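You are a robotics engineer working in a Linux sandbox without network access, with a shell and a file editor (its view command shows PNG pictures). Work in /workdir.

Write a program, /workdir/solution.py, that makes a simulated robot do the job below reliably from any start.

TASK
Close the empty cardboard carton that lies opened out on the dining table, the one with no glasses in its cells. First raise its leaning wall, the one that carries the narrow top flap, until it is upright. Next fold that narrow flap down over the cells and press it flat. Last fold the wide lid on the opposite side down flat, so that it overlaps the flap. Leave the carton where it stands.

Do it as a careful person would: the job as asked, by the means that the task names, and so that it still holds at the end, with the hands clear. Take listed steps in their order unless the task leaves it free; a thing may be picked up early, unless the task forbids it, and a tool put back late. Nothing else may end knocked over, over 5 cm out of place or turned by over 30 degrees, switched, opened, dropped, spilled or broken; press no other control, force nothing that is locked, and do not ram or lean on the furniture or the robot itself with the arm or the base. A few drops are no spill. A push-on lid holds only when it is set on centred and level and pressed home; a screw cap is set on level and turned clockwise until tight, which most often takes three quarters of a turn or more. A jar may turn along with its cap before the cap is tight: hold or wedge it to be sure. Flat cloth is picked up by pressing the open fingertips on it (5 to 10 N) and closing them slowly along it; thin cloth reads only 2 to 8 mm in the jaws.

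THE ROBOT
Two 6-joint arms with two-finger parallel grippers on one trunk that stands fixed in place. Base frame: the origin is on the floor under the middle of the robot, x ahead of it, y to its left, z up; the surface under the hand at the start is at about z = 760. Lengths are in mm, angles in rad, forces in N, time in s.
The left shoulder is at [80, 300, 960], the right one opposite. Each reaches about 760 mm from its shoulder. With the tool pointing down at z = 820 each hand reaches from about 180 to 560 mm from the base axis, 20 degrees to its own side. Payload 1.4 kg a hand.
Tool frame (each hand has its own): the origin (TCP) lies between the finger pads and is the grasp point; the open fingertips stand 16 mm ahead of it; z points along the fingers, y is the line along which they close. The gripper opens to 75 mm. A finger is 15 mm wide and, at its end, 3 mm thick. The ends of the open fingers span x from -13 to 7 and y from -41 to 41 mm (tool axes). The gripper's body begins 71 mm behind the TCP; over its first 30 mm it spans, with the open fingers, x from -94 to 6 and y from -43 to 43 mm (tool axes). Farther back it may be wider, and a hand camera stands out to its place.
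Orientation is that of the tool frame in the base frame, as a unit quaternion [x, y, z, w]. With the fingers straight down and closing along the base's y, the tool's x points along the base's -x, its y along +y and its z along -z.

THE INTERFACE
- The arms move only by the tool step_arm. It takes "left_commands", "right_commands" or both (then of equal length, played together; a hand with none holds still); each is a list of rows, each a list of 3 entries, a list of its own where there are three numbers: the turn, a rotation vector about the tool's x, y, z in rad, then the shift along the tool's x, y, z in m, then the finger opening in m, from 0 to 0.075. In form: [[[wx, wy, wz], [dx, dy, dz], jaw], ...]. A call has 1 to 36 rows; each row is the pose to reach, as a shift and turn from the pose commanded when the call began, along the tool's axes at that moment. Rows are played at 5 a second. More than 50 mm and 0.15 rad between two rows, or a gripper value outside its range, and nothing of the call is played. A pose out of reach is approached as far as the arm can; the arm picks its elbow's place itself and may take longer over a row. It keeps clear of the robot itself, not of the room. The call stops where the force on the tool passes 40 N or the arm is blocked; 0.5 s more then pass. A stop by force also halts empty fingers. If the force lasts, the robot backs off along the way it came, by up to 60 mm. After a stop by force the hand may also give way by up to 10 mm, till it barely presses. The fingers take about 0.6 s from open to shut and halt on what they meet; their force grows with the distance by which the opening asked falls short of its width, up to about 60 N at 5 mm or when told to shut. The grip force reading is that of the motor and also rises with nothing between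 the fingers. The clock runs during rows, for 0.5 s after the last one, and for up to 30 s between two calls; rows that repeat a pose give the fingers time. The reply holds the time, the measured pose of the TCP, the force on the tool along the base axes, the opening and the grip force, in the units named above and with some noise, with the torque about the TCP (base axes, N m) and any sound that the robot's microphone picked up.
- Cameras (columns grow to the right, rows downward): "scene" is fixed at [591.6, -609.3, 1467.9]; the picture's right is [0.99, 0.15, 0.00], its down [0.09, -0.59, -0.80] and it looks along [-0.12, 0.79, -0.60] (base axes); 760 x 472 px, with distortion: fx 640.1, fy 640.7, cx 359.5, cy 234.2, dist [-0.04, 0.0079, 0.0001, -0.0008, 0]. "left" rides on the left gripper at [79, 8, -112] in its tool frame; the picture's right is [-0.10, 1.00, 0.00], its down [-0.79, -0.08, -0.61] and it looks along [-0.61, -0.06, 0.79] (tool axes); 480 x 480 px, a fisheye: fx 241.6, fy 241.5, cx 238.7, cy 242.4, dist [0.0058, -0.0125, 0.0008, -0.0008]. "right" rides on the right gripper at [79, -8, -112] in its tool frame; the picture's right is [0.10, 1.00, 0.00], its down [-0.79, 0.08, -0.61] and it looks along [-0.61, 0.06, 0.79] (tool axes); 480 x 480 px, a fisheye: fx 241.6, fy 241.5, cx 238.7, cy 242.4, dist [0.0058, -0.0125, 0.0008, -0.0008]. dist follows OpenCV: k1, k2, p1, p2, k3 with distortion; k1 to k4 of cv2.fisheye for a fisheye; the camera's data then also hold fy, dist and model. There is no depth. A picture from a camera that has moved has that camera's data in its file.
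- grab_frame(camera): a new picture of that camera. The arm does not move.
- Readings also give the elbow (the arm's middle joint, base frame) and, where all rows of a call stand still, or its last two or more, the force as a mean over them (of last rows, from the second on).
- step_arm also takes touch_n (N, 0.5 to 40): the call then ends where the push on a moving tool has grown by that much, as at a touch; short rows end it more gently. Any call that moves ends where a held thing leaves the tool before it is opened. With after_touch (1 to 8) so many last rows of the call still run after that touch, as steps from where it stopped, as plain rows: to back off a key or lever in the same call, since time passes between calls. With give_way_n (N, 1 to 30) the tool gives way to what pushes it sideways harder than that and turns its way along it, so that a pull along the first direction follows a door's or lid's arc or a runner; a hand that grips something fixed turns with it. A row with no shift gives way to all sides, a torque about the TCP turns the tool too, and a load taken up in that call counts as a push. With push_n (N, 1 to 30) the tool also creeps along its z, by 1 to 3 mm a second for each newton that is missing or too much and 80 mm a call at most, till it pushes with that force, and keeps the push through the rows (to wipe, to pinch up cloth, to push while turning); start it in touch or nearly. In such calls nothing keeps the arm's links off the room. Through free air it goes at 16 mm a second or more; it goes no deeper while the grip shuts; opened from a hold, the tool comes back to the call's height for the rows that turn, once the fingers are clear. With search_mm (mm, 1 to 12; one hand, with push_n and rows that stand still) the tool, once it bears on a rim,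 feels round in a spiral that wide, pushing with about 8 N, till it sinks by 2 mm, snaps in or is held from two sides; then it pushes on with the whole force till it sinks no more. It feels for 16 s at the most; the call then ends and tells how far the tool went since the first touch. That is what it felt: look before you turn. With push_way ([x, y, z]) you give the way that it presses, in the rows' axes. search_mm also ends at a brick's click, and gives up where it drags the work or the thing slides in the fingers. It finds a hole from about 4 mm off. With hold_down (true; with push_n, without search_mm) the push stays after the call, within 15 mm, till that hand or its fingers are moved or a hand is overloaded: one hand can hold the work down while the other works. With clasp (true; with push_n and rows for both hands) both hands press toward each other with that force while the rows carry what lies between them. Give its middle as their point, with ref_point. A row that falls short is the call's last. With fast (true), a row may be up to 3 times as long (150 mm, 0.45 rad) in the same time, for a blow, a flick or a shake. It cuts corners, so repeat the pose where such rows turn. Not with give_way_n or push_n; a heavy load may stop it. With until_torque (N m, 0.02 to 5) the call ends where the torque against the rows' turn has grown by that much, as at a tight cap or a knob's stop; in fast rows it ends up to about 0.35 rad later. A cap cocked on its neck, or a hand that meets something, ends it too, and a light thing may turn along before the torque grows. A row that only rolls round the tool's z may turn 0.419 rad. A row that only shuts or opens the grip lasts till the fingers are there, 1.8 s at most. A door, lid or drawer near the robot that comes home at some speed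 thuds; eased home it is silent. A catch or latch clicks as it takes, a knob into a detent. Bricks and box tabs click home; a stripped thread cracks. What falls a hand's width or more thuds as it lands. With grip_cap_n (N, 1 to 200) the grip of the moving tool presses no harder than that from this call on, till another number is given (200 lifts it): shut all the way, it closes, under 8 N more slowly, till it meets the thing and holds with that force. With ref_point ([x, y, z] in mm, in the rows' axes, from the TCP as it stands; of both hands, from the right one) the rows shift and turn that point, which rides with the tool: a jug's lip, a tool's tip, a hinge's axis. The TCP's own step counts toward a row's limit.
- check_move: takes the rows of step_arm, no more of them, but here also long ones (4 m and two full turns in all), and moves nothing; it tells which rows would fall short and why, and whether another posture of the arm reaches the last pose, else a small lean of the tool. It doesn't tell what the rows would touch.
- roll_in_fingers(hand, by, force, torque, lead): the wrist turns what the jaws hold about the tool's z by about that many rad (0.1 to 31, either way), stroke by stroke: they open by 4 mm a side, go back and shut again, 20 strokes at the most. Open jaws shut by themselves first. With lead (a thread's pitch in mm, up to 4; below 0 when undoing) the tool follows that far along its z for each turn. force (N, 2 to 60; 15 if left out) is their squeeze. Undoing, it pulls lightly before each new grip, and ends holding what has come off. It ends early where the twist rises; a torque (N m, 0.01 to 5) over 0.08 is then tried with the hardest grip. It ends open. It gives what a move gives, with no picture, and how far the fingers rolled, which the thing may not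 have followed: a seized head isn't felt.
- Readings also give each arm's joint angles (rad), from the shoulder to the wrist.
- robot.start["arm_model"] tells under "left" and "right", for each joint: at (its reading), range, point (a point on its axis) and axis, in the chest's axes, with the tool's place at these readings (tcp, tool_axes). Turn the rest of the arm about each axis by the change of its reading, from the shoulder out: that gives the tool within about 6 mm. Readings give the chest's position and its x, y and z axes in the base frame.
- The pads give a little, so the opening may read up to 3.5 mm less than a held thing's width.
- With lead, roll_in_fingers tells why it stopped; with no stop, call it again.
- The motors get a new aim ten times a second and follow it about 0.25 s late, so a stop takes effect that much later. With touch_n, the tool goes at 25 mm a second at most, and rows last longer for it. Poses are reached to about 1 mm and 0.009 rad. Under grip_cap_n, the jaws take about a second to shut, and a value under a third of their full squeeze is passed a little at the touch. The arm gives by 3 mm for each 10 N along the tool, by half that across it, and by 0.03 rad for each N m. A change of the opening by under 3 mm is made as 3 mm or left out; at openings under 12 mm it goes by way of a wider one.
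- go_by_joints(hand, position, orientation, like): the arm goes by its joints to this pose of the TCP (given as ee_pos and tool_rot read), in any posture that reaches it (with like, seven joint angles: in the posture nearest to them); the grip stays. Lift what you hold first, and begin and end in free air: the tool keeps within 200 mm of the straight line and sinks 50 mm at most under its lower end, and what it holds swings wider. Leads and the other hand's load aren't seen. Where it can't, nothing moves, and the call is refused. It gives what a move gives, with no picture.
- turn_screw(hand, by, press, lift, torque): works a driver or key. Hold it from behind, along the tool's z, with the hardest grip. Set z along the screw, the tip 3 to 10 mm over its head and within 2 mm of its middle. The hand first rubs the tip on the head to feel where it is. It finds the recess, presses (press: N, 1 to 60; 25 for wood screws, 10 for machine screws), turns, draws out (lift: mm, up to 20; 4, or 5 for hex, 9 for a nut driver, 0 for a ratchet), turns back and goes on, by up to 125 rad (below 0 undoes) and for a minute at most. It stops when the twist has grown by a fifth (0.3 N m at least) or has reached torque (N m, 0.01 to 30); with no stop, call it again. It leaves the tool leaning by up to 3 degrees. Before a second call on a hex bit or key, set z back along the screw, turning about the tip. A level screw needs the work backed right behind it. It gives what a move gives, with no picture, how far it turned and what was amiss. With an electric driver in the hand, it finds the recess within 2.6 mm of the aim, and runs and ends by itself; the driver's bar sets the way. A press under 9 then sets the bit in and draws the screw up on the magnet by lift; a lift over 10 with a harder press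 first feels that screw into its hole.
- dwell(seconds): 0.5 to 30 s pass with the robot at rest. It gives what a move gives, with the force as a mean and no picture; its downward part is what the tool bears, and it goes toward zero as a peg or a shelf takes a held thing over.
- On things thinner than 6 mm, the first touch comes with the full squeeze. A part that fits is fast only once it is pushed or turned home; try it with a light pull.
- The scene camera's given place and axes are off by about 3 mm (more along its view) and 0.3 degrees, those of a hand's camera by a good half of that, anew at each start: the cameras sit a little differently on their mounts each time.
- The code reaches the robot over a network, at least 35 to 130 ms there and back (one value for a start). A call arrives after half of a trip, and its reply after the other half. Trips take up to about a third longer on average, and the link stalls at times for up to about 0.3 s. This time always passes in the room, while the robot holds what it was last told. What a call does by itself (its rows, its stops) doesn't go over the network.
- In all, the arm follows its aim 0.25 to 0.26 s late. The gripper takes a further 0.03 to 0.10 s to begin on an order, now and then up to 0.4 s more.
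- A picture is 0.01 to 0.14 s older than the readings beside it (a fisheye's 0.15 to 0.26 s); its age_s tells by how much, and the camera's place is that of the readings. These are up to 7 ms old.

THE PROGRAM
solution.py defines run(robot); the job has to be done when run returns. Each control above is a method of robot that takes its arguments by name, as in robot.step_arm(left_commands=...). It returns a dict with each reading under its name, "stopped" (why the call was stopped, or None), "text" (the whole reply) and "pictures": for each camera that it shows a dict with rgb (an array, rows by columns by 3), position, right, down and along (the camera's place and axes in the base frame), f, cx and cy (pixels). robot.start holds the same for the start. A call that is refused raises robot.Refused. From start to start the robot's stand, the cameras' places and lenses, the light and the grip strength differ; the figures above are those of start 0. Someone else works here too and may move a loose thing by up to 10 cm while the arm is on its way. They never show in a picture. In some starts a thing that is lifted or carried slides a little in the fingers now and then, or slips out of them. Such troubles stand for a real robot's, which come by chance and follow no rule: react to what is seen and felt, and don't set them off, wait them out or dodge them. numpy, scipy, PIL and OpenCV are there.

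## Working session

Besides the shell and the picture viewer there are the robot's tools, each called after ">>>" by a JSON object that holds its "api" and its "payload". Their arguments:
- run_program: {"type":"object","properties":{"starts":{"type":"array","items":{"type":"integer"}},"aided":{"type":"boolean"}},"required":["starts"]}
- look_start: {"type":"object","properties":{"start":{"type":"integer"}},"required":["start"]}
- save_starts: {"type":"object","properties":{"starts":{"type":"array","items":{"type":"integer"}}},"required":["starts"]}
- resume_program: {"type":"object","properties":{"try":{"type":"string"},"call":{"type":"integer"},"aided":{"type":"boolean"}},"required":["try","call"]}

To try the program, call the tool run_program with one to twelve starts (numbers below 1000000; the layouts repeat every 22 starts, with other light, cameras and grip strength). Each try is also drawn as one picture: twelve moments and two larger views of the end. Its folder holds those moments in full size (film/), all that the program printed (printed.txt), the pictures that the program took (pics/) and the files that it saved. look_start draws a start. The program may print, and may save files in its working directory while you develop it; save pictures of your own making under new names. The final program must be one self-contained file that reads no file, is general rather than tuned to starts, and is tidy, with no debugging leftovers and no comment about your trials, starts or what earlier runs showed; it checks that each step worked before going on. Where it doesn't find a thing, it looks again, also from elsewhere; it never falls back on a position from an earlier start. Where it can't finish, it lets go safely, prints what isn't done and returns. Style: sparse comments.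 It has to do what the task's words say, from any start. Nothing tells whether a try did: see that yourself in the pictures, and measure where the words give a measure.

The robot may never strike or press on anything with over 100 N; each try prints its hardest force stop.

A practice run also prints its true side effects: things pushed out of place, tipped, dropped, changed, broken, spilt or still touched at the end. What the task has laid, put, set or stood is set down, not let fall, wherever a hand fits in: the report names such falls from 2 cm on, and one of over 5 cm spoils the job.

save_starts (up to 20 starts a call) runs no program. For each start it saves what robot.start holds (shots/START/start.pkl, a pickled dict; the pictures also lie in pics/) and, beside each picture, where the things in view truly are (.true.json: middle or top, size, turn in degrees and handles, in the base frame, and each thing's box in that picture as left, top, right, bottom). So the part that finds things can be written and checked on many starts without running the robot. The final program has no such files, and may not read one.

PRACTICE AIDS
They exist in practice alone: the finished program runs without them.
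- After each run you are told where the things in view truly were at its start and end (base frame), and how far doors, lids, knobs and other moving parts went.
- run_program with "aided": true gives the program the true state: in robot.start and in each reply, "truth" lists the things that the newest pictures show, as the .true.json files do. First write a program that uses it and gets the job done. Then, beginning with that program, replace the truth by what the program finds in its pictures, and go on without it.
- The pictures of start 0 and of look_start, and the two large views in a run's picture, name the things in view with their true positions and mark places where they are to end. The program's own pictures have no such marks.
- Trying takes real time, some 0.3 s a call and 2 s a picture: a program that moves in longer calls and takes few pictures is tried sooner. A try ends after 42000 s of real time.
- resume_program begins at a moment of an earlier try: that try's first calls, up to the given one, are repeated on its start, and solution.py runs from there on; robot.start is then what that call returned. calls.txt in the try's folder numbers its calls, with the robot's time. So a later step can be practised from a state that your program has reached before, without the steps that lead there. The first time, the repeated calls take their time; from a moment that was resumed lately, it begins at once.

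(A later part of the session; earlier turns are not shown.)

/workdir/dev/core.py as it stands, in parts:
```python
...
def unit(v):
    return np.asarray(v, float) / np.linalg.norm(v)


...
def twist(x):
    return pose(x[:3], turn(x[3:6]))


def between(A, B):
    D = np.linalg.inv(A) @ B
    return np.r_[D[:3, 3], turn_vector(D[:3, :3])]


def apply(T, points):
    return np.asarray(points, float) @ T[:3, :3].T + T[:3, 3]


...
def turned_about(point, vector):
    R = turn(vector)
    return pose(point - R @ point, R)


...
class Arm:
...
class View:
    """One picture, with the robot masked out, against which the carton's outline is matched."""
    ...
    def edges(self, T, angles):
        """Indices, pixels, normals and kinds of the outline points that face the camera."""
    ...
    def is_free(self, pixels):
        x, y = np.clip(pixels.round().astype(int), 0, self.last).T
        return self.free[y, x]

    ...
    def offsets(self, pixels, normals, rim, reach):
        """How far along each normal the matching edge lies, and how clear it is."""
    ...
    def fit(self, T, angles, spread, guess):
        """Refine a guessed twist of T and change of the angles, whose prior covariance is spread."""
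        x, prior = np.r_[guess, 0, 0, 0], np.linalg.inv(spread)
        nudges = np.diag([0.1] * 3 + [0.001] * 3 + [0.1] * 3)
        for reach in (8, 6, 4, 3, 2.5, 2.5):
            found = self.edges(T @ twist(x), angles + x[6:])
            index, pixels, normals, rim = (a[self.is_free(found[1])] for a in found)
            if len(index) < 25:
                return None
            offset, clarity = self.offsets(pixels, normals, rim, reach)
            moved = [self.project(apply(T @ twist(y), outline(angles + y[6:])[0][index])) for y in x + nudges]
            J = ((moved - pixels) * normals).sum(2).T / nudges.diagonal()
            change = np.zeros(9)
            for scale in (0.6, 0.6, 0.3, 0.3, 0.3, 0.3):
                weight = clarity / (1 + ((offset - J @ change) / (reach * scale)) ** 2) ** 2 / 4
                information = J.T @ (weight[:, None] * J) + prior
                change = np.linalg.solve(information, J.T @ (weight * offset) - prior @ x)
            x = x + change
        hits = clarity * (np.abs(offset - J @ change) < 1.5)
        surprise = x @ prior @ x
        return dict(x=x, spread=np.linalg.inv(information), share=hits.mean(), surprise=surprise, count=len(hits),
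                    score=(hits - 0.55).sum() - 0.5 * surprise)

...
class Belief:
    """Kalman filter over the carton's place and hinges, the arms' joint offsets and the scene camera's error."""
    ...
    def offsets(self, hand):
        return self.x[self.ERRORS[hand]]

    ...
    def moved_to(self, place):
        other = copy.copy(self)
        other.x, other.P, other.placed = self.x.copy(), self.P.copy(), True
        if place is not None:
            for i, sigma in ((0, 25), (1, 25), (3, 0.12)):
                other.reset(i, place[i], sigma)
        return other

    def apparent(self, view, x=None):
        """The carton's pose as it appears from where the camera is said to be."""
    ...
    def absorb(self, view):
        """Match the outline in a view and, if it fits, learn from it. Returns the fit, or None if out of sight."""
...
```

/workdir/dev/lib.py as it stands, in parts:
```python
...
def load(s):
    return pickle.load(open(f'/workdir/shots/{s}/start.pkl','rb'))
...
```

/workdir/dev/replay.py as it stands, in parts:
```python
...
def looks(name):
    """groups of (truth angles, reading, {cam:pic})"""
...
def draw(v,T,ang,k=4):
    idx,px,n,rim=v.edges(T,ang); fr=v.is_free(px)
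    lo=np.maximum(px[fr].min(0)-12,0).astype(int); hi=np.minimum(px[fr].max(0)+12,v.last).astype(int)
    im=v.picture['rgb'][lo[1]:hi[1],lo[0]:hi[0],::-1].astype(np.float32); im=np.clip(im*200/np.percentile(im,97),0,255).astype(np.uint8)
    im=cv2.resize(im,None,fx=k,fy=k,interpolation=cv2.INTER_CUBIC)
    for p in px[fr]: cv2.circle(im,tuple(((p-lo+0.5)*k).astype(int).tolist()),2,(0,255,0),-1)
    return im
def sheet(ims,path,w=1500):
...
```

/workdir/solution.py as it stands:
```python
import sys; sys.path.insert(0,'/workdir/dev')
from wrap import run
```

```bash
cd /workdir; cp dev/core_v3.py solution.py; grep -v "^     " dev/rec/198_457.txt | cut -c1-230; echo; grep -n "" dev/rec/198_457.txt | sed -n '1,400p' | grep "fit\|LOOK\|scan" | awk 'NR<=40' | cut -c1-170; cat dev/replay.py
```

```text
  LOOK find 1 of 1 [567.5 -18.9 759.9] -135.3 [ 44.9  90.  100.8] | 559,-21,793 -135 t0 45.2 90.0 100.0 0.0 0.0
7 travel l tip[   8.9 -169.7  171.5] lag[-1.3  0.2  6.6] F[-0.3 -0.9  1.2] g75.0 r tip[163.5  16.3 178.6] lag[-1.4  0.9  3.9] F[-2.5  1.5  1.4] g75.0   | 559,-21,793 -135 t0 45.2 90.0 100.0 0.0 0.0
  LOOK survey 2 of 3 [557.9 -20.8 759.6] -135.2 [ 44.6  90.2 100.9] | 559,-21,793 -135 t0 45.2 90.0 100.0 0.0 0.0
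40 hold_by_divider r tip[ 69.3  29.7 112.4] lag[-0.5  2.5  7. ] F[0.6 0.1 2. ] g30.4 l tip[  27.3 -201.3  138.6] lag[-2.3  3.3  3.6] F[0.4 0.4 2.8] g0.0   | 559,-21,793 -135 t0 45.2 90.0 100.0 0.0 0.0
  LOOK hold_by_divider 2 of 3 [557.  -21.5 759.6] -135.2 [ 44.7  90.4 101. ] | 559,-21,793 -135 t0 45.2 90.0 100.0 0.0 0.0
59 hold_by_divider r tip[64.2 30.2 57.7] lag[-2.   3.   8.7] F[-0.1  0.5  2.1] g30.4   | 559,-21,793 -135 t0 45.3 90.0 100.0 0.0 0.0
  LOOK hold_by_divider 1 of 2 [557.1 -21.5 759.5] -135.2 [ 44.7  90.4 101.1] | 559,-21,793 -135 t0 45.3 90.0 100.0 0.0 0.0
61 settle r tip[63.5 29.3 55.9] lag[-4.5  4.3 11.6] F[ 0.6 -0.4  2.9] g30.4   | 558,-21,793 -135 t0 45.3 90.0 100.0 0.0 0.0
63 settle r tip[61.3 30.3 55.4] lag[-8.   6.1 14.1] F[0.4 0.5 1.4] g30.4   | 559,-21,793 -135 t0 45.3 90.0 100.0 0.0 0.0
64 settle r tip[59.2 30.2 52.6] lag[-13.1   7.7  15.4] F[-2.5  2.   2. ] g30.4   | 559,-22,793 -135 t0 45.4 90.1 100.0 0.0 0.0
66 settle r tip[68.2 26.2 45.2] lag[-8.3  5.1  8.7] F[-1.3  1.   1.1] g30.4   | 554,-32,793 -139 t0 45.5 90.1 100.0 0.0 0.0
69 hold_by_divider r tip[69.5 25.6 45.1] lag[-7.1  4.3  9.1] F[-2.6 -0.2  3.3] g1.7   | 556,-39,795 -137 t2 46.2 90.1 100.0 0.0 0.2
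  LOOK measure 2 of 3 [556.7 -35.6 759.7] -136.3 [ 44.5  90.4 101.2] | 556,-39,795 -137 t2 46.2 90.1 100.0 0.0 0.2
73 raise_wall l tip[  29.7 -131.1   33.1] lag[-0.1 -2.1  4.8] F[-0.1 -3.4  3. ] g0.0   | 556,-39,795 -137 t2 46.4 90.2 100.0 0.0 0.2
78 raise_wall l tip[ 29.8 -89.7  51.6] lag[-0.5 -3.6 -4.3] F[-0.7 -2.4  0.2] g0.0   | 556,-39,795 -137 t2 9.1 90.3 100.1 0.0 0.3
80 press l tip[ 29.4 -84.3  54.7] lag[-0.  -2.5 -1.3] F[-0.7 -1.9 -0.7] g0.0   | 556,-39,795 -137 t2 3.3 90.3 100.1 0.0 0.3
81 press l tip[ 28.9 -81.4  55.9] lag[-1.  -3.3  0.3] F[ 0.  -3.5  1.2] g0.0   | 556,-39,795 -137 t2 -0.0 90.2 100.1 0.0 0.3
82 press l tip[ 29.3 -79.7  53. ] lag[-1.3 -5.6 -2.4] F[-0.8 -6.   1.5] g0.0   | 557,-40,795 -137 t2 -0.0 90.2 100.1 0.0 0.3
86 raise_wall l tip[  33.5 -152.5  132. ] lag[ 3.2 -2.1 -7.5] F[ 1.3  0.8 -2.1] g0.0   | 557,-40,795 -137 t2 -0.0 90.2 100.1 0.1 0.3
  LOOK measure 2 of 3 [557.5 -41.9 759.7] -137.2 [ -2.   90.3 101.3] | 557,-40,795 -137 t2 -0.0 90.2 100.1 0.1 0.3
89 fold_flap l tip[  31.8 -110.9   96.2] lag[ 1.2 -3.5 -0. ] F[ 0.6 -5.6  1.3] g0.0   | 557,-40,795 -137 t2 -0.0 90.2 100.1 0.1 0.3
98 fold_flap l tip[ 28.9 -47.1  73.5] lag[-1.2 -2.8  2.5] F[ 1.5 -4.6  1.7] g0.0   | 557,-40,795 -137 t2 -0.0 8.4 100.2 0.1 0.4
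99 press l tip[ 29.3 -46.   71.1] lag[-0.6 -2.2  4. ] F[-0.9 -2.4  2.2] g0.0   | 557,-40,795 -137 t2 -0.0 4.0 100.2 0.1 0.4
101 press l tip[ 29.4 -45.2  69.1] lag[-0.6 -1.3  5.1] F[ 0.7 -1.9  2.4] g0.0   | 557,-40,795 -137 t2 -0.0 -0.0 100.2 0.1 0.4
102 press l tip[ 29.8 -43.2  67.8] lag[-0.9  0.5  8.6] F[ 0.2 -3.3  2.9] g0.0   | 557,-41,795 -137 t2 -0.0 -0.0 100.2 0.1 0.4
104 press l tip[ 29.1 -41.2  68.1] lag[-1.1  2.1 12.1] F[ 1.5 -2.8  2.5] g0.0   | 557,-41,795 -137 t1 -0.0 -0.0 100.2 0.1 0.4
105 press l tip[ 28.7 -39.7  66.5] lag[-1.4  4.2 15.6] F[ 0.7 -4.   3.7] g0.0   | 557,-41,795 -137 t1 -0.0 -0.0 100.3 0.1 0.4
107 press l tip[ 28.4 -38.   66.3] lag[-1.4  5.5 18.6] F[ 1.1 -3.9  4.1] g0.0   | 557,-41,794 -137 t1 -0.0 -0.0 100.3 0.1 0.5
109 lift l tip[ 29.6 -40.3  81.6] lag[ 0.2 -2.5 -9.5] F[ 0.8  0.4 -3.9] g0.0   | 557,-41,794 -137 t1 -0.0 -0.0 100.3 0.1 0.5
111 fold_flap l tip[ 17.5 -72.8 119.3] lag[ 2.7  2.  -5.7] F[ 0.1  2.3 -1.7] g0.0   | 557,-41,794 -137 t1 -0.0 -0.0 100.3 0.1 0.5
  LOOK measure 2 of 3 [556.6 -43.1 759.8] -137.3 [ -1.7   1.7 101.4] | 557,-41,794 -137 t1 -0.0 -0.0 100.3 0.1 0.5
115 hold_down l tip[ 14.4 -65.9  82.7] lag[-0.1  1.9  5.9] F[-0.1  0.1  1.9] g0.0   | 557,-41,794 -137 t1 -0.0 -0.0 100.3 0.1 0.5
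116 settle l tip[ 14.9 -66.9  79.2] lag[0.1 2.3 6.4] F[-0.5  0.5  1. ] g0.0   | 557,-41,794 -137 t1 -0.0 -0.0 100.3 0.1 0.5
118 press l tip[ 14.9 -67.   73.4] lag[-0.6  2.2  5. ] F[0. 0. 2.] g0.0   | 557,-41,794 -137 t1 -0.0 -0.0 100.4 0.1 0.5
119 press l tip[ 14.8 -66.8  68.9] lag[-0.3  3.2  4.8] F[-0.4  0.2  2. ] g0.0   | 557,-41,794 -137 t1 -0.0 -0.0 100.4 0.1 0.5
121 press l tip[ 15.3 -67.   66.7] lag[-0.9  3.1  6.9] F[0.4 1.2 2.7] g0.0   | 557,-41,794 -137 t1 -0.0 -0.0 100.4 0.1 0.5
122 press l tip[ 14.8 -66.   66.5] lag[-1.2  3.7 10.7] F[-0.2 -0.6  3.6] g0.0   | 557,-41,794 -137 t1 0.0 -0.0 100.4 0.1 0.5
124 press l tip[ 14.4 -63.8  66.7] lag[-1.1  5.7 14.2] F[ 0.2 -2.6  3.5] g0.0   | 557,-41,794 -137 t1 0.0 -0.0 100.4 0.1 0.6
125 press l tip[ 14.2 -62.6  66.5] lag[-1.4  6.7 17.6] F[ 1.  -1.2  3.4] g0.0   | 557,-41,794 -137 t1 0.0 -0.0 100.4 0.1 0.6
126 press l tip[ 14.5 -61.3  64.5] lag[-0.8  8.1 20. ] F[ 1.5 -2.1  4.4] g0.0   | 557,-42,794 -137 t1 0.0 -0.0 100.4 0.1 0.6
128 open_pinch r tip[55.4 13.7 43. ] lag[-6.2  5.3  7.7] F[-1.9  0.5  1.7] g29.8   | 557,-42,793 -137 t0 -0.0 -0.0 100.4 0.1 0.4
131 lift r tip[57.9 13.  89.7] lag[ 3.1 -0.7 -8.3] F[ 0.2  0.5 -2.1] g29.8   | 556,-42,793 -137 t0 -0.0 -0.0 100.4 0.1 0.4
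134 fold_lid r tip[158.9 145.8 176.3] lag[-0.8 -1.8  1.5] F[ 1.8 -5.2 -0.6] g0.0   | 556,-42,793 -137 t0 -0.0 -0.0 100.4 0.1 0.4
  LOOK measure 3 of 3 [551.  -43.  759.6] -137.5 [ -1.9   1.4 101.4] | 556,-42,793 -137 t0 -0.0 -0.0 100.4 0.1 0.4
138 fold_lid r tip[ 61.8 136.2 154.7] lag[ 2.2 -0.5  3.6] F[ 6.8 -6.5 -0.8] g0.0   | 556,-42,793 -137 t0 -0.0 -0.0 100.5 0.1 0.5
146 fold_lid r tip[ 55.7 -13.3  85.2] lag[-4.3  2.2 11.6] F[1.3 1.4 2.9] g0.0   | 556,-42,793 -137 t0 -0.0 -0.0 -0.0 0.1 -0.0
148 press r tip[ 52.2 -12.8  85.9] lag[-7.   3.  15.8] F[0.4 0.1 3.5] g0.0   | 556,-42,793 -137 t0 -0.0 -0.0 -0.0 0.1 -0.0
149 press r tip[ 50.2 -10.9  85. ] lag[-9.4  4.3 19.3] F[0.9 0.5 3.3] g0.0   | 556,-42,793 -137 t0 -0.0 -0.0 -0.0 0.1 -0.0
151 press r tip[ 46.2 -10.2  84.8] lag[-12.5   5.5  23.8] F[0.2 1.7 4.7] g0.0   | 556,-42,793 -137 t0 -0.0 -0.0 -0.0 0.1 -0.0
153 lift l tip[ 13.1 -61.1  80.7] lag[ 1.4 -1.8 -9.9] F[ 0.2 -0.6 -2.8] g0.0   | 556,-42,793 -137 t0 0.0 -0.0 -0.0 0.1 -0.0
155 lift r tip[ 49.5 -11.2  99.8] lag[  2.7  -1.3 -10.3] F[-0.3 -0.2 -1.7] g0.0   | 556,-42,793 -137 t0 0.0 -0.0 -0.0 0.1 -0.0
158 step_back l tip[   9.4 -166.   162.2] lag[-0.6  4.1 -3. ] F[-1.1  3.3  0.2] g0.0 r tip[165.8  13.  167.7] lag[ 0.7 -2.1 -7.4] F[-0.9  0.  -1.8] g0.0   | 556,-42,793 -137 t0 0.0 -0.0 -0.0 0.1 -0.0
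  LOOK measure 3 of 3 [549.5 -44.6 759.6] -137.9 [0.7 1.5 1.5] | 556,-42,793 -137 t0 0.0 -0.0 -0.0 0.1 -0.0
164 travel l tip[-121.4 -359.   188. ] lag[-2.2 -0.6 -0.6] F[-1.4  1.7  2.2] g0.0   | 556,-42,793 -137 t0 0.0 -0.0 -0.0 -0.0
167 travel r tip[284.2  90.8 190.4] lag[-1.2  0.1  3.9] F[-1.1  1.5  0.9] g0.0   | 556,-42,793 -137 t0 0.0 -0.0 -0.0 -0.0

1:     fit scene n243 sh0.90 sur0 sc85 ok [567.5 -18.9 759.9] -135.3 [ 44.9  90.  100.8]
2:     fit scene n250 sh0.58 sur7 sc5 BAD [590.  -50.9 760. ] -315.0 [ 45.  90. 100.]
3:     fit scene n215 sh0.56 sur2 sc1 BAD [612.4 -57.7 760. ] -315.0 [ 45.  90. 100.]
4:     fit scene n182 sh0.57 sur1 sc4 BAD [ 780.2 -381.2  760. ] -315.0 [ 45.  90. 100.]
5:     fit scene n228 sh0.36 sur1 sc-43 BAD [601.4 -45.8 760. ] -325.0 [ 45.  90. 100.]
6:  LOOK find 1 of 1 [567.5 -18.9 759.9] -135.3 [ 44.9  90.  100.8] | 559,-21,793 -135 t0 45.2 90.0 100.0 0.0 0.0
8:     fit scene n201 sh0.85 sur0 sc60 ok [567.2 -18.9 759.8] -135.3 [ 44.8  90.  100.9]
9:     fit right n185 sh0.58 sur4 sc4 BAD [567.2 -18.9 759.8] -135.3 [ 44.8  90.  100.9]
10:     fit left n235 sh0.90 sur8 sc77 ok [557.9 -20.8 759.6] -135.2 [ 44.6  90.2 100.9]
11:     scan 0 44.0
12:     scan 1 90.0
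13:     scan 2 100.0
14:     fit scene n201 sh0.85 sur0 sc60 ok [567.2 -19.  759.8] -135.2 [ 44.8  90.  100.9]
15:     fit right n185 sh0.58 sur4 sc3 BAD [567.2 -19.  759.8] -135.2 [ 44.8  90.  100.9]
16:     fit left n235 sh0.90 sur8 sc77 ok [558.2 -20.6 759.7] -135.1 [ 44.6  90.2 100.9]
17:     scan 0 44.0
18:     scan 1 90.0
19:     scan 2 100.0
20:     fit scene n212 sh0.50 sur0 sc-10 BAD [612.4 -57.7 759.9] -315.0 [ 44.9  90.  100.8]
21:     fit right n180 sh0.57 sur9 sc-1 BAD [612.4 -57.7 759.9] -315.0 [ 44.9  90.  100.8]
22:     fit left n68 sh0.72 sur3 sc10 ok [600.1 -74.  760. ] -318.5 [ 44.9  90.  100.8]
23:     scan 0 48.0
24:     scan 1 92.0
25:     scan 2 96.0
26:     fit scene n173 sh0.62 sur0 sc11 BAD [ 773.1 -384.4  759.9] -315.0 [ 44.9  90.  100.8]
27:     fit right n31 sh0.63 sur11 sc-3 ok [ 787.6 -412.1  760.2] -315.2 [ 44.9  90.  100.8]
28:     fit left n82 sh0.40 sur2 sc-13 BAD [ 787.6 -412.1  760.2] -315.2 [ 44.9  90.  100.8]
29:     scan 0 32.0
30:     scan 1 84.0
31:     scan 2 18.0
32:     fit scene n181 sh0.64 sur0 sc16 ok [ 777.7 -383.2  759.9] -315.8 [31.5 83.6 18.7]
33:     fit right n57 sh0.34 sur0 sc-12 BAD [ 777.7 -383.2  759.9] -315.8 [31.5 83.6 18.7]
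34:     fit left n146 sh0.27 sur1 sc-42 BAD [ 777.7 -383.2  759.9] -315.8 [31.5 83.6 18.7]
35:     scan 0 50.0
36:     scan 1 104.0
37:     scan 2 26.0
38:     fit scene n180 sh0.65 sur1 sc18 ok [ 777.3 -383.2  759.9] -315.6 [ 51.7 105.   24.2]
39:     fit right n57 sh0.38 sur0 sc-10 BAD [ 777.3 -383.2  759.9] -315.6 [ 51.7 105.   24.2]
40:     fit left n89 sh0.18 sur0 sc-33 BAD [ 777.3 -383.2  759.9] -315.6 [ 51.7 105.   24.2]
41:     scan 0 16.0
import pickle,sys,numpy as np,cv2,core,wrap
np.set_printoptions(precision=1,suppress=True,linewidth=200)
def looks(name):
    """groups of (truth angles, reading, {cam:pic})"""
    start,calls=pickle.load(open(f'rec/{name}.pkl','rb')); reading=start; out=[]; cur=None
    for n,k,r in calls:
        if n=='grab_frame':
            if cur is None or k['camera'] in cur[2]:
                T=wrap.tr(r) or wrap.tr(reading); cur=[T,reading,{}]; out.append(cur)
            cur[2][k['camera']]=r['pictures'][k['camera']]
        else: reading=r; cur=None
    return start,out
def tang(T,prev):
    return np.array([T['shelf carton '+k]['now'] if T and 'shelf carton '+k in T else p for k,p in zip(('front wall','top flap','lid'),prev)],float)
def fitted(name,upto=None):
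    start,L=looks(name); arms={h:core.Arm(start,h) for h in core.HANDS}; b=core.Belief(arms); ang=np.array(core.OPENED_OUT); out=[]
    c=wrap.tr(start)['shelf carton']; b=b.moved_to([*c['centre'][:2],760,np.radians(c['yaw'])])
    for T,reading,pics in L[:upto]:
        ang=tang(T,ang); b.loosen(3)
        for cam,p in pics.items():
            for h in range(3): b.reset(4+h,ang[h],0.01)
            v=core.View(cam,p,reading,arms); Tp=b.apparent(v); f=b.absorb(v)
            if f and f['good']: out.append((v,Tp@core.twist(f['x']),ang+f['x'][6:],ang.copy()))
    return out
def draw(v,T,ang,k=4):
    idx,px,n,rim=v.edges(T,ang); fr=v.is_free(px)
    lo=np.maximum(px[fr].min(0)-12,0).astype(int); hi=np.minimum(px[fr].max(0)+12,v.last).astype(int)
    im=v.picture['rgb'][lo[1]:hi[1],lo[0]:hi[0],::-1].astype(np.float32); im=np.clip(im*200/np.percentile(im,97),0,255).astype(np.uint8)
    im=cv2.resize(im,None,fx=k,fy=k,interpolation=cv2.INTER_CUBIC)
    for p in px[fr]: cv2.circle(im,tuple(((p-lo+0.5)*k).astype(int).tolist()),2,(0,255,0),-1)
    return im
def sheet(ims,path,w=1500):
    rows=[];row=[]
    for im in ims:
        if row and sum(i.shape[1] for i in row)+im.shape[1]>w: rows.append(row); row=[]
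        row.append(im)
    rows.append(row); R=[]
    for row in rows:
        h=max(i.shape[0] for i in row); r=np.hstack([np.pad(i,((0,h-i.shape[0]),(0,0),(0,0))) for i in row]); R.append(r)
    W=max(r.shape[1] for r in R); cv2.imwrite(path,np.vstack([np.pad(r,((0,0),(0,W-r.shape[1]),(0,0))) for r in R]))
```

```bash
cd /workdir/dev; cat > t104.py <<'E'
import sys,numpy as np,cv2,core,wrap,replay
name=sys.argv[1]
start,L=replay.looks(name); arms={h:core.Arm(start,h) for h in core.HANDS}; b=core.Belief(arms)
c=wrap.tr(start)['shelf carton']; b=b.moved_to([*c['centre'][:2],760,np.radians(c['yaw'])])
ims=[]
for T,reading,pics in L[1:4]:
    for cam in ('scene','left','right'):
        if cam not in pics: continue
        v=core.View(cam,pics[cam],reading,arms); Tp=b.apparent(v); f=b.absorb(v)
        if cam=='right':
            print(cam,{k:f[k] for k in('share','surprise','count','score','x')})
            im=np.clip(v.picture['rgb'][...,::-1]*1.6,0,255).astype(np.uint8); im=cv2.resize(im,None,fx=1.5,fy=1.5)
            for TT,col in((Tp,(0,0,255)),(Tp@core.twist(f['x']),(0,255,0))):
                px=v.edges(TT,b.angles)[1]
                for p in px[v.is_free(px)]: cv2.circle(im,tuple((p*1.5).astype(int).tolist()),1,col,-1)
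            ims.append(im)
replay.sheet(ims,'/workdir/dev/t104.png',1500)
E
python t104.py 198_457
```

```text
right {'share': np.float32(0.75189096), 'surprise': np.float64(4.582241021919985), 'count': 186, 'score': np.float64(35.26059152517282), 'x': array([-25.7,  -2.7,  22.5,   0. ,   0.1,   0.1,   0.1,  -0. ,  -0.2])}
right {'share': np.float32(0.64684314), 'surprise': np.float64(2.2274414541402474), 'count': 197, 'score': np.float64(17.964375662700384), 'x': array([ 0.5, -4.4, -0.8,  0. ,  0. , -0. ,  0.1,  0.2, -0. ])}
right {'share': np.float32(0.5842903), 'surprise': np.float64(3.121026074162092), 'count': 134, 'score': np.float64(3.0344004455849696), 'x': array([ 1.4, -5.1, -1.8, -0. , -0. ,  0. , -0.1, -0.2, -0.1])}
```

View /workdir/dev/t104.png

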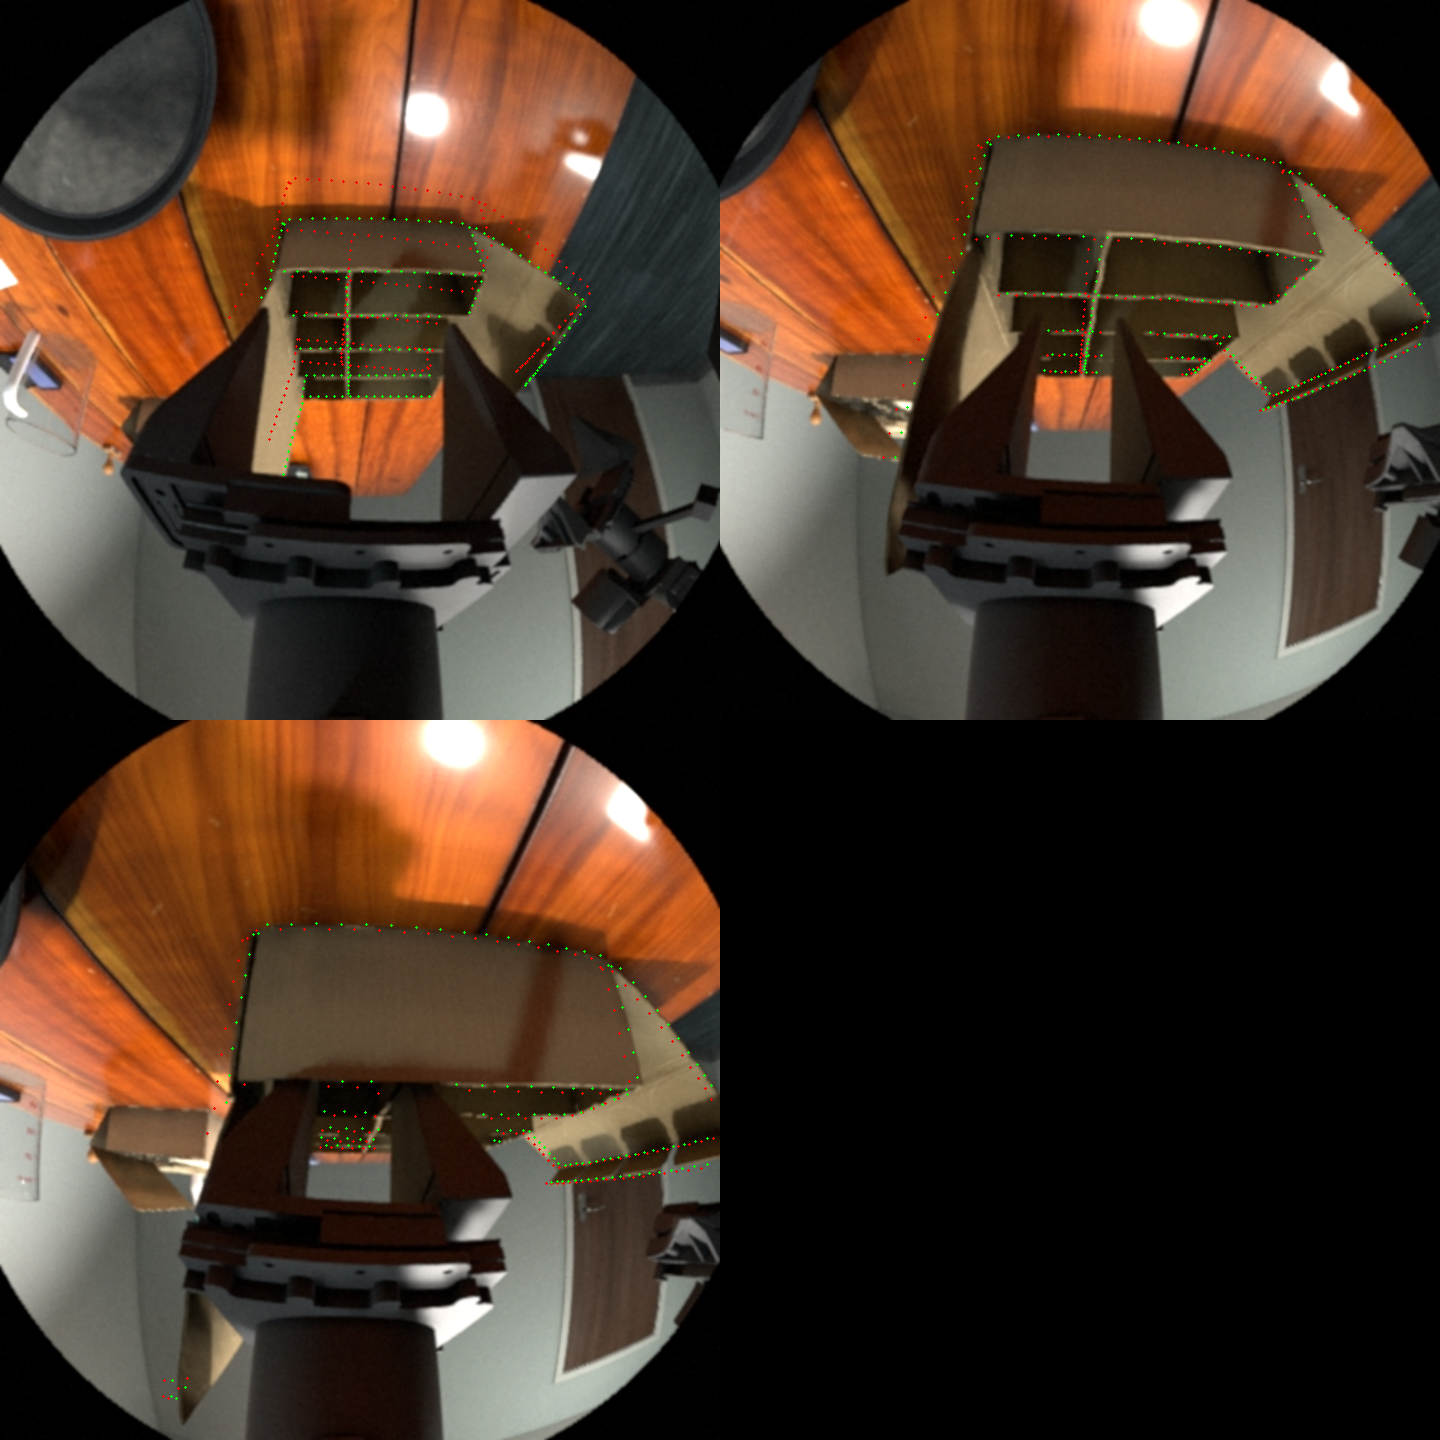

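```bash
cd /workdir/dev; ls -la rec | head -60; cat > t104b.py <<'E'
import sys,numpy as np,cv2,core,wrap,replay,time
from core import *
name=sys.argv[1]
start,L=replay.looks(name); arms={h:core.Arm(start,h) for h in core.HANDS}; b=core.Belief(arms)
c=wrap.tr(start)['shelf carton']; b=b.moved_to([*c['centre'][:2],760,np.radians(c['yaw'])])
orig=View.track
rng=np.random.default_rng(0)
def brute(self,T,angles,spread):
    t=time.process_time(); f=orig(self,T,angles,spread); t1=time.process_time()-t
    if not f: return f
    root=np.linalg.cholesky(spread[:6,:6]); best=f
    print('  sigma',np.sqrt(np.diag(spread))[:6]*[1,1,1,100,100,100])
    t=time.process_time()
    for i in range(150):
        g=self.fit(T,angles,spread,best['x'][:6]+root@rng.normal(size=6)*rng.choice([0.15,0.3,0.5]))
        if g and g['score']>best['score']: best=g
    print(self.camera,'%.2f -> %.2f'%(f['share'],best['share']),'sur %.1f'%best['surprise'],f['x'][:6]*[1,1,1,100,100,100],best['x'][:6]*[1,1,1,100,100,100],'t %.2f fit %.3f'%(t1,(time.process_time()-t)/150))
    return best
View.track=brute
for T,reading,pics in L[1:4]:
    for cam in ('scene','left','right'):
        if cam not in pics: continue
        v=core.View(cam,pics[cam],reading,arms); Tp=b.apparent(v); f=b.absorb(v)
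    print(np.degrees(b.offsets('right')),np.degrees(b.offsets('left')))
E
python t104b.py 198_457
```

```text
total 425628
drwxr-xr-x 2 agent agent     4096 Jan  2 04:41 .
drwxr-xr-x 4 agent agent     4096 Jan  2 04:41 ..
-rw-r--r-- 1 agent agent 57289789 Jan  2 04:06 1000_63.pkl
-rw-r--r-- 1 agent agent     7568 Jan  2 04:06 1000_63.txt
-rw-r--r-- 1 agent agent 25214271 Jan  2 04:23 1045_128.pkl
-rw-r--r-- 1 agent agent    19620 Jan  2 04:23 1045_128.txt
-rw-r--r-- 1 agent agent 40526567 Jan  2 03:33 133_-368.pkl
-rw-r--r-- 1 agent agent    25035 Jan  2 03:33 133_-368.txt
-rw-r--r-- 1 agent agent 22749743 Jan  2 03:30 175_597.pkl
-rw-r--r-- 1 agent agent    13924 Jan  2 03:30 175_597.txt
-rw-r--r-- 1 agent agent 22785402 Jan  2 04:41 198_457.pkl
-rw-r--r-- 1 agent agent    22983 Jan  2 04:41 198_457.txt
-rw-r--r-- 1 agent agent 33060742 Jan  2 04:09 591_-609.pkl
-rw-r--r-- 1 agent agent    21661 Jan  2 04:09 591_-609.txt
-rw-r--r-- 1 agent agent 22741011 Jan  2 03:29 750_-370.pkl
-rw-r--r-- 1 agent agent    12667 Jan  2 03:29 750_-370.txt
-rw-r--r-- 1 agent agent 22739947 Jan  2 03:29 781_-566.pkl
-rw-r--r-- 1 agent agent    12450 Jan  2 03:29 781_-566.txt
-rw-r--r-- 1 agent agent 25276782 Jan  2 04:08 877_-457.pkl
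-rw-r--r-- 1 agent agent    16140 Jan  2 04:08 877_-457.txt
-rw-r--r-- 1 agent agent 22743207 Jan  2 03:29 884_307.pkl
-rw-r--r-- 1 agent agent    13169 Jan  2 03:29 884_307.txt
-rw-r--r-- 1 agent agent 28812092 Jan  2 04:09 893_-481.pkl
-rw-r--r-- 1 agent agent    19712 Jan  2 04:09 893_-481.txt
-rw-r--r-- 1 agent agent 22743488 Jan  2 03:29 900_108.pkl
-rw-r--r-- 1 agent agent    12180 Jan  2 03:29 900_108.txt
-rw-r--r-- 1 agent agent 30590628 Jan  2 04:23 912_302.pkl
-rw-r--r-- 1 agent agent    20654 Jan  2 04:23 912_302.txt
-rw-r--r-- 1 agent agent 12752472 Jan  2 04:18 926_93.pkl
-rw-r--r-- 1 agent agent     6785 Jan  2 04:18 926_93.txt
-rw-r--r-- 1 agent agent 22751920 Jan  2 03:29 971_327.pkl
-rw-r--r-- 1 agent agent    12063 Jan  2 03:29 971_327.txt
-rw-r--r-- 1 agent agent 22740482 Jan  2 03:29 998_-52.pkl
-rw-r--r-- 1 agent agent    12351 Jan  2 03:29 998_-52.txt
  sigma [26.1 25.8  5.9  0.6  0.6 12. ]
scene 0.83 -> 0.85 sur 0.2 [-7.9  3.8 -0.3  0.1  0.1 -0.5] [-7.9  4.  -0.5  0.   0.1 -0.4] t 0.14 fit 0.031
  sigma [24.3 21.5 27.1  5.6  5.3  4.7]
left 0.90 -> 0.91 sur 7.9 [13.9 -0.3 12.   3.   7.4 -6.6] [13.9 -0.1 11.9  3.   7.4 -6.6] t 0.13 fit 0.032
  sigma [24.1 22.6 23.2  4.9  5.9  4.8]
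right 0.75 -> 0.76 sur 5.0 [-25.4  -3.1  22.5   4.3   7.4   6.5] [-25.   -3.4  23.3   3.9   7.9   6.5] t 0.13 fit 0.030
[-0.5  1.1  0.1  3.1  1.3  3.1] [-0.7  1.2 -0.4  1.3 -0.   4.4]
  sigma [2.1 2.9 3.1 0.4 0.5 0.7]
scene 0.89 -> 0.89 sur 0.2 [-0.6  0.4 -0.5  0.   0.1 -0. ] [-0.6  0.4 -0.5  0.   0.1 -0. ] t 0.07 fit 0.033
  sigma [4.9 3.6 4.5 1.1 1.2 1.1]
left 0.87 -> 0.88 sur 1.9 [-3.1  0.2  3.2  0.7  0.6  1. ] [-3.1  0.3  3.2  0.7  0.6  1. ] t 0.06 fit 0.030
  sigma [3.6 4.2 3.9 1.3 1.3 1.3]
right 0.65 -> 0.66 sur 2.9 [-0.3 -4.7 -1.4  0.6 -0.  -0.8] [-0.3 -4.6 -1.4  0.7 -0.  -0.8] t 0.07 fit 0.033
[-1.1  1.2 -0.2  3.7  0.4  2.3] [-0.7  1.1 -0.4  1.7 -0.4  4.2]
  sigma [1.8 2.4 2.6 0.4 0.4 0.5]
scene 0.90 -> 0.90 sur 0.2 [-0.2  0.5 -0.5  0.   0.  -0. ] [-0.2  0.5 -0.5  0.   0.  -0. ] t 0.08 fit 0.033
  sigma [2.8 3.3 3.3 1.  1.  1. ]
right 0.61 -> 0.62 sur 3.2 [ 1.3 -5.1 -1.9 -0.1 -0.1  0.3] [ 1.3 -5.  -1.8 -0.1 -0.1  0.3] t 0.06 fit 0.028
[-1.3  1.2 -0.4  4.   0.3  2.1] [-0.6  1.  -0.2  1.7 -0.4  4.3]
```

```bash
cd /workdir/dev; cat > t104c.py <<'E'
import sys,glob,os,numpy as np,cv2,core,wrap,replay,time,pickle
from core import *
for f in sorted(glob.glob('/workdir/runs/017_*/pics/000_right.json')):
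    import json
    for c in('right','left'):
        d=json.load(open(f.replace('right',c))); print(f.split('/')[3],c,{k:d[k] for k in d if k in('f','fy','cx','cy','dist')})
E
python t104c.py; for f in rec/*.txt; do echo $f $(grep "fit right" $f | head -4 | awk '{print $4}' | tr '\n' ' ') '|' $(grep "fit left" $f | head -4 | awk '{print $4}' | tr '\n' ' '); done; ls ba*.py; sed -n 1,60p ba.py
```

```text
017_start100 right {'f': 241.6, 'cx': 238.7, 'cy': 242.4, 'fy': 241.5, 'dist': [0.0058, -0.0125, 0.0008, -0.0008]}
017_start100 left {'f': 241.6, 'cx': 238.7, 'cy': 242.4, 'fy': 241.5, 'dist': [0.0058, -0.0125, 0.0008, -0.0008]}
017_start101 right {'f': 241.6, 'cx': 238.7, 'cy': 242.4, 'fy': 241.5, 'dist': [0.0058, -0.0125, 0.0008, -0.0008]}
017_start101 left {'f': 241.6, 'cx': 238.7, 'cy': 242.4, 'fy': 241.5, 'dist': [0.0058, -0.0125, 0.0008, -0.0008]}
017_start102 right {'f': 241.6, 'cx': 238.7, 'cy': 242.4, 'fy': 241.5, 'dist': [0.0058, -0.0125, 0.0008, -0.0008]}
017_start102 left {'f': 241.6, 'cx': 238.7, 'cy': 242.4, 'fy': 241.5, 'dist': [0.0058, -0.0125, 0.0008, -0.0008]}
017_start103 right {'f': 241.6, 'cx': 238.7, 'cy': 242.4, 'fy': 241.5, 'dist': [0.0058, -0.0125, 0.0008, -0.0008]}
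017_start103 left {'f': 241.6, 'cx': 238.7, 'cy': 242.4, 'fy': 241.5, 'dist': [0.0058, -0.0125, 0.0008, -0.0008]}
017_start104 right {'f': 241.6, 'cx': 238.7, 'cy': 242.4, 'fy': 241.5, 'dist': [0.0058, -0.0125, 0.0008, -0.0008]}
017_start104 left {'f': 241.6, 'cx': 238.7, 'cy': 242.4, 'fy': 241.5, 'dist': [0.0058, -0.0125, 0.0008, -0.0008]}
017_start105 right {'f': 241.6, 'cx': 238.7, 'cy': 242.4, 'fy': 241.5, 'dist': [0.0058, -0.0125, 0.0008, -0.0008]}
017_start105 left {'f': 241.6, 'cx': 238.7, 'cy': 242.4, 'fy': 241.5, 'dist': [0.0058, -0.0125, 0.0008, -0.0008]}
017_start106 right {'f': 241.6, 'cx': 238.7, 'cy': 242.4, 'fy': 241.5, 'dist': [0.0058, -0.0125, 0.0008, -0.0008]}
017_start106 left {'f': 241.6, 'cx': 238.7, 'cy': 242.4, 'fy': 241.5, 'dist': [0.0058, -0.0125, 0.0008, -0.0008]}
017_start107 right {'f': 241.6, 'cx': 238.7, 'cy': 242.4, 'fy': 241.5, 'dist': [0.0058, -0.0125, 0.0008, -0.0008]}
017_start107 left {'f': 241.6, 'cx': 238.7, 'cy': 242.4, 'fy': 241.5, 'dist': [0.0058, -0.0125, 0.0008, -0.0008]}
017_start108 right {'f': 241.6, 'cx': 238.7, 'cy': 242.4, 'fy': 241.5, 'dist': [0.0058, -0.0125, 0.0008, -0.0008]}
017_start108 left {'f': 241.6, 'cx': 238.7, 'cy': 242.4, 'fy': 241.5, 'dist': [0.0058, -0.0125, 0.0008, -0.0008]}
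017_start109 right {'f': 241.6, 'cx': 238.7, 'cy': 242.4, 'fy': 241.5, 'dist': [0.0058, -0.0125, 0.0008, -0.0008]}
017_start109 left {'f': 241.6, 'cx': 238.7, 'cy': 242.4, 'fy': 241.5, 'dist': [0.0058, -0.0125, 0.0008, -0.0008]}
017_start110 right {'f': 241.6, 'cx': 238.7, 'cy': 242.4, 'fy': 241.5, 'dist': [0.0058, -0.0125, 0.0008, -0.0008]}
017_start110 left {'f': 241.6, 'cx': 238.7, 'cy': 242.4, 'fy': 241.5, 'dist': [0.0058, -0.0125, 0.0008, -0.0008]}
017_start111 right {'f': 241.6, 'cx': 238.7, 'cy': 242.4, 'fy': 241.5, 'dist': [0.0058, -0.0125, 0.0008, -0.0008]}
017_start111 left {'f': 241.6, 'cx': 238.7, 'cy': 242.4, 'fy': 241.5, 'dist': [0.0058, -0.0125, 0.0008, -0.0008]}
rec/1000_63.txt |
rec/1045_128.txt sh0.91 sh0.91 sh0.92 sh0.91 | sh0.72 sh0.88 sh0.87 sh0.72
rec/133_-368.txt sh0.94 sh0.94 sh0.50 sh0.68 | sh0.94 sh0.94 sh0.44 sh0.47
rec/175_597.txt sh0.88 sh0.88 sh0.70 sh0.68 | sh0.88 sh0.88 sh0.68 sh0.58
rec/198_457.txt sh0.58 sh0.58 sh0.57 sh0.63 | sh0.90 sh0.90 sh0.72 sh0.40
rec/591_-609.txt sh0.93 sh0.93 sh0.74 sh0.93 | sh0.89 sh0.89 sh0.85 sh0.89
rec/750_-370.txt sh0.86 sh0.86 sh0.55 sh0.45 | sh0.85 sh0.86 sh0.37 sh0.52
rec/781_-566.txt sh0.94 sh0.94 sh0.94 sh0.63 | sh0.91 sh0.91 sh0.91 sh0.60
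rec/877_-457.txt sh0.91 sh0.88 sh0.91 sh0.87 | sh0.90 sh0.91 sh0.90 sh0.91
rec/884_307.txt sh0.93 sh0.93 sh0.43 sh0.45 | sh0.92 sh0.92 sh0.54 sh0.53
rec/893_-481.txt sh0.92 sh0.92 sh0.92 sh0.28 | sh0.92 sh0.92 sh0.92 sh0.38
rec/900_108.txt sh0.90 sh0.89 sh0.89 sh0.89 | sh0.90 sh0.90 sh0.90 sh0.90
rec/912_302.txt sh0.93 sh0.93 sh0.65 sh0.57 | sh0.92 sh0.92 sh0.45 sh0.51
rec/926_93.txt sh0.90 sh0.90 sh0.91 sh0.46 | sh0.92 sh0.92 sh0.91 sh0.66
rec/971_327.txt sh0.86 sh0.87 sh0.53 sh0.87 | sh0.90 sh0.91 sh0.66 sh0.90
rec/998_-52.txt sh0.91 sh0.91 sh0.91 sh0.42 | sh0.94 sh0.95 sh0.95 sh0.41
ba.py
ba2.py
from replay import *
import glob,os
from multiprocessing import Pool
names=['591_-609','926_93','893_-481','912_302','1045_128','877_-457','884_307','175_597','900_108','781_-566','971_327','998_-52','133_-368','750_-370']
def job(name):
    start,L=looks(name); n=len(L)
    F=fitted(name,None if n<11 else 7); out=[]
    for v,T,af,a in F:
        idx,px,nr,rim=v.edges(T,af); k=v.is_free(px); idx,px,nr,rim=idx[k],px[k],nr[k],rim[k]
        off,cl=v.offsets(px,nr,rim,4)
        P=core.outline(af)[0][idx]
        Jp=np.array([((v.project(core.apply(T,P+e*0.1))-px)*nr).sum(1)/0.1 for e in np.eye(3)]).T
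        out.append(dict(cam=v.camera,a=a,af=af,idx=idx,off=off,cl=cl,Jp=Jp,P=P,name=name))
    return out
if __name__=='__main__':
    with Pool(2) as p: R=sum(p.map(job,names),[])
    pickle.dump(R,open('ba.pkl','wb')); print(len(R))
```

```bash
cd /workdir/dev; cat > t104d.py <<'E'
import sys,numpy as np,cv2,core,wrap,replay,time
from core import *
name=sys.argv[1]
start,L=replay.looks(name); arms={h:core.Arm(start,h) for h in core.HANDS}; b=core.Belief(arms)
c=wrap.tr(start)['shelf carton']; b=b.moved_to([*c['centre'][:2],760,np.radians(c['yaw'])])
rng=np.random.default_rng(0); ims=[]
spread=np.diag(np.square([25,25,25,.08,.08,.08,.3,.3,.3])); root=np.linalg.cholesky(spread[:6,:6])
for T,reading,pics in L[1:4]:
    for cam in ('scene','left','right'):
        if cam not in pics: continue
        v=core.View(cam,pics[cam],reading,arms); Tp=b.apparent(v); f=b.absorb(v)
        if cam=='right':
            best=f; ang=np.array([45.2,90,100.]); best=v.fit(Tp,ang,spread,f['x'][:6])
            for i in range(500):
                x=best['x'][:6]+root@rng.normal(size=6)*rng.choice([0.2,0.5,1])
                TT=Tp@twist(x); mid=apply(Tp@twist(best['x']),[50,0,50]); mid2=apply(TT,[50,0,50])
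                TT=turned_about(v.eye,np.cross(unit(mid2-v.eye),unit(mid-v.eye)))@TT
                g=v.fit(Tp,ang,spread,between(Tp,TT))
                if g and g['score']>best['score']: best=g
            print('%.2f -> %.2f'%(f['share'],best['share']),f['x'][:6]*[1,1,1,100,100,100],best['x'][:6]*[1,1,1,100,100,100])
            ims.append(replay.draw(v,Tp@twist(best['x']),ang,3))
replay.sheet(ims,'/workdir/dev/t104.png',1900)
E
python t104d.py 198_457
```

```text
0.75 -> 0.91 [-25.7  -2.7  22.5   4.3   7.5   6.6] [-27.8   0.8  23.4   7.6  10.7   3.9]
0.65 -> 0.87 [ 0.5 -4.4 -0.8  0.2  0.1 -0.6] [-0.6 -2.3  1.2  2.8  3.5 -3.3]
0.58 -> 0.83 [ 1.4 -5.1 -1.8 -0.3 -0.1  0.4] [ 2.  -1.7  2.1  2.9  3.3 -4. ]
```

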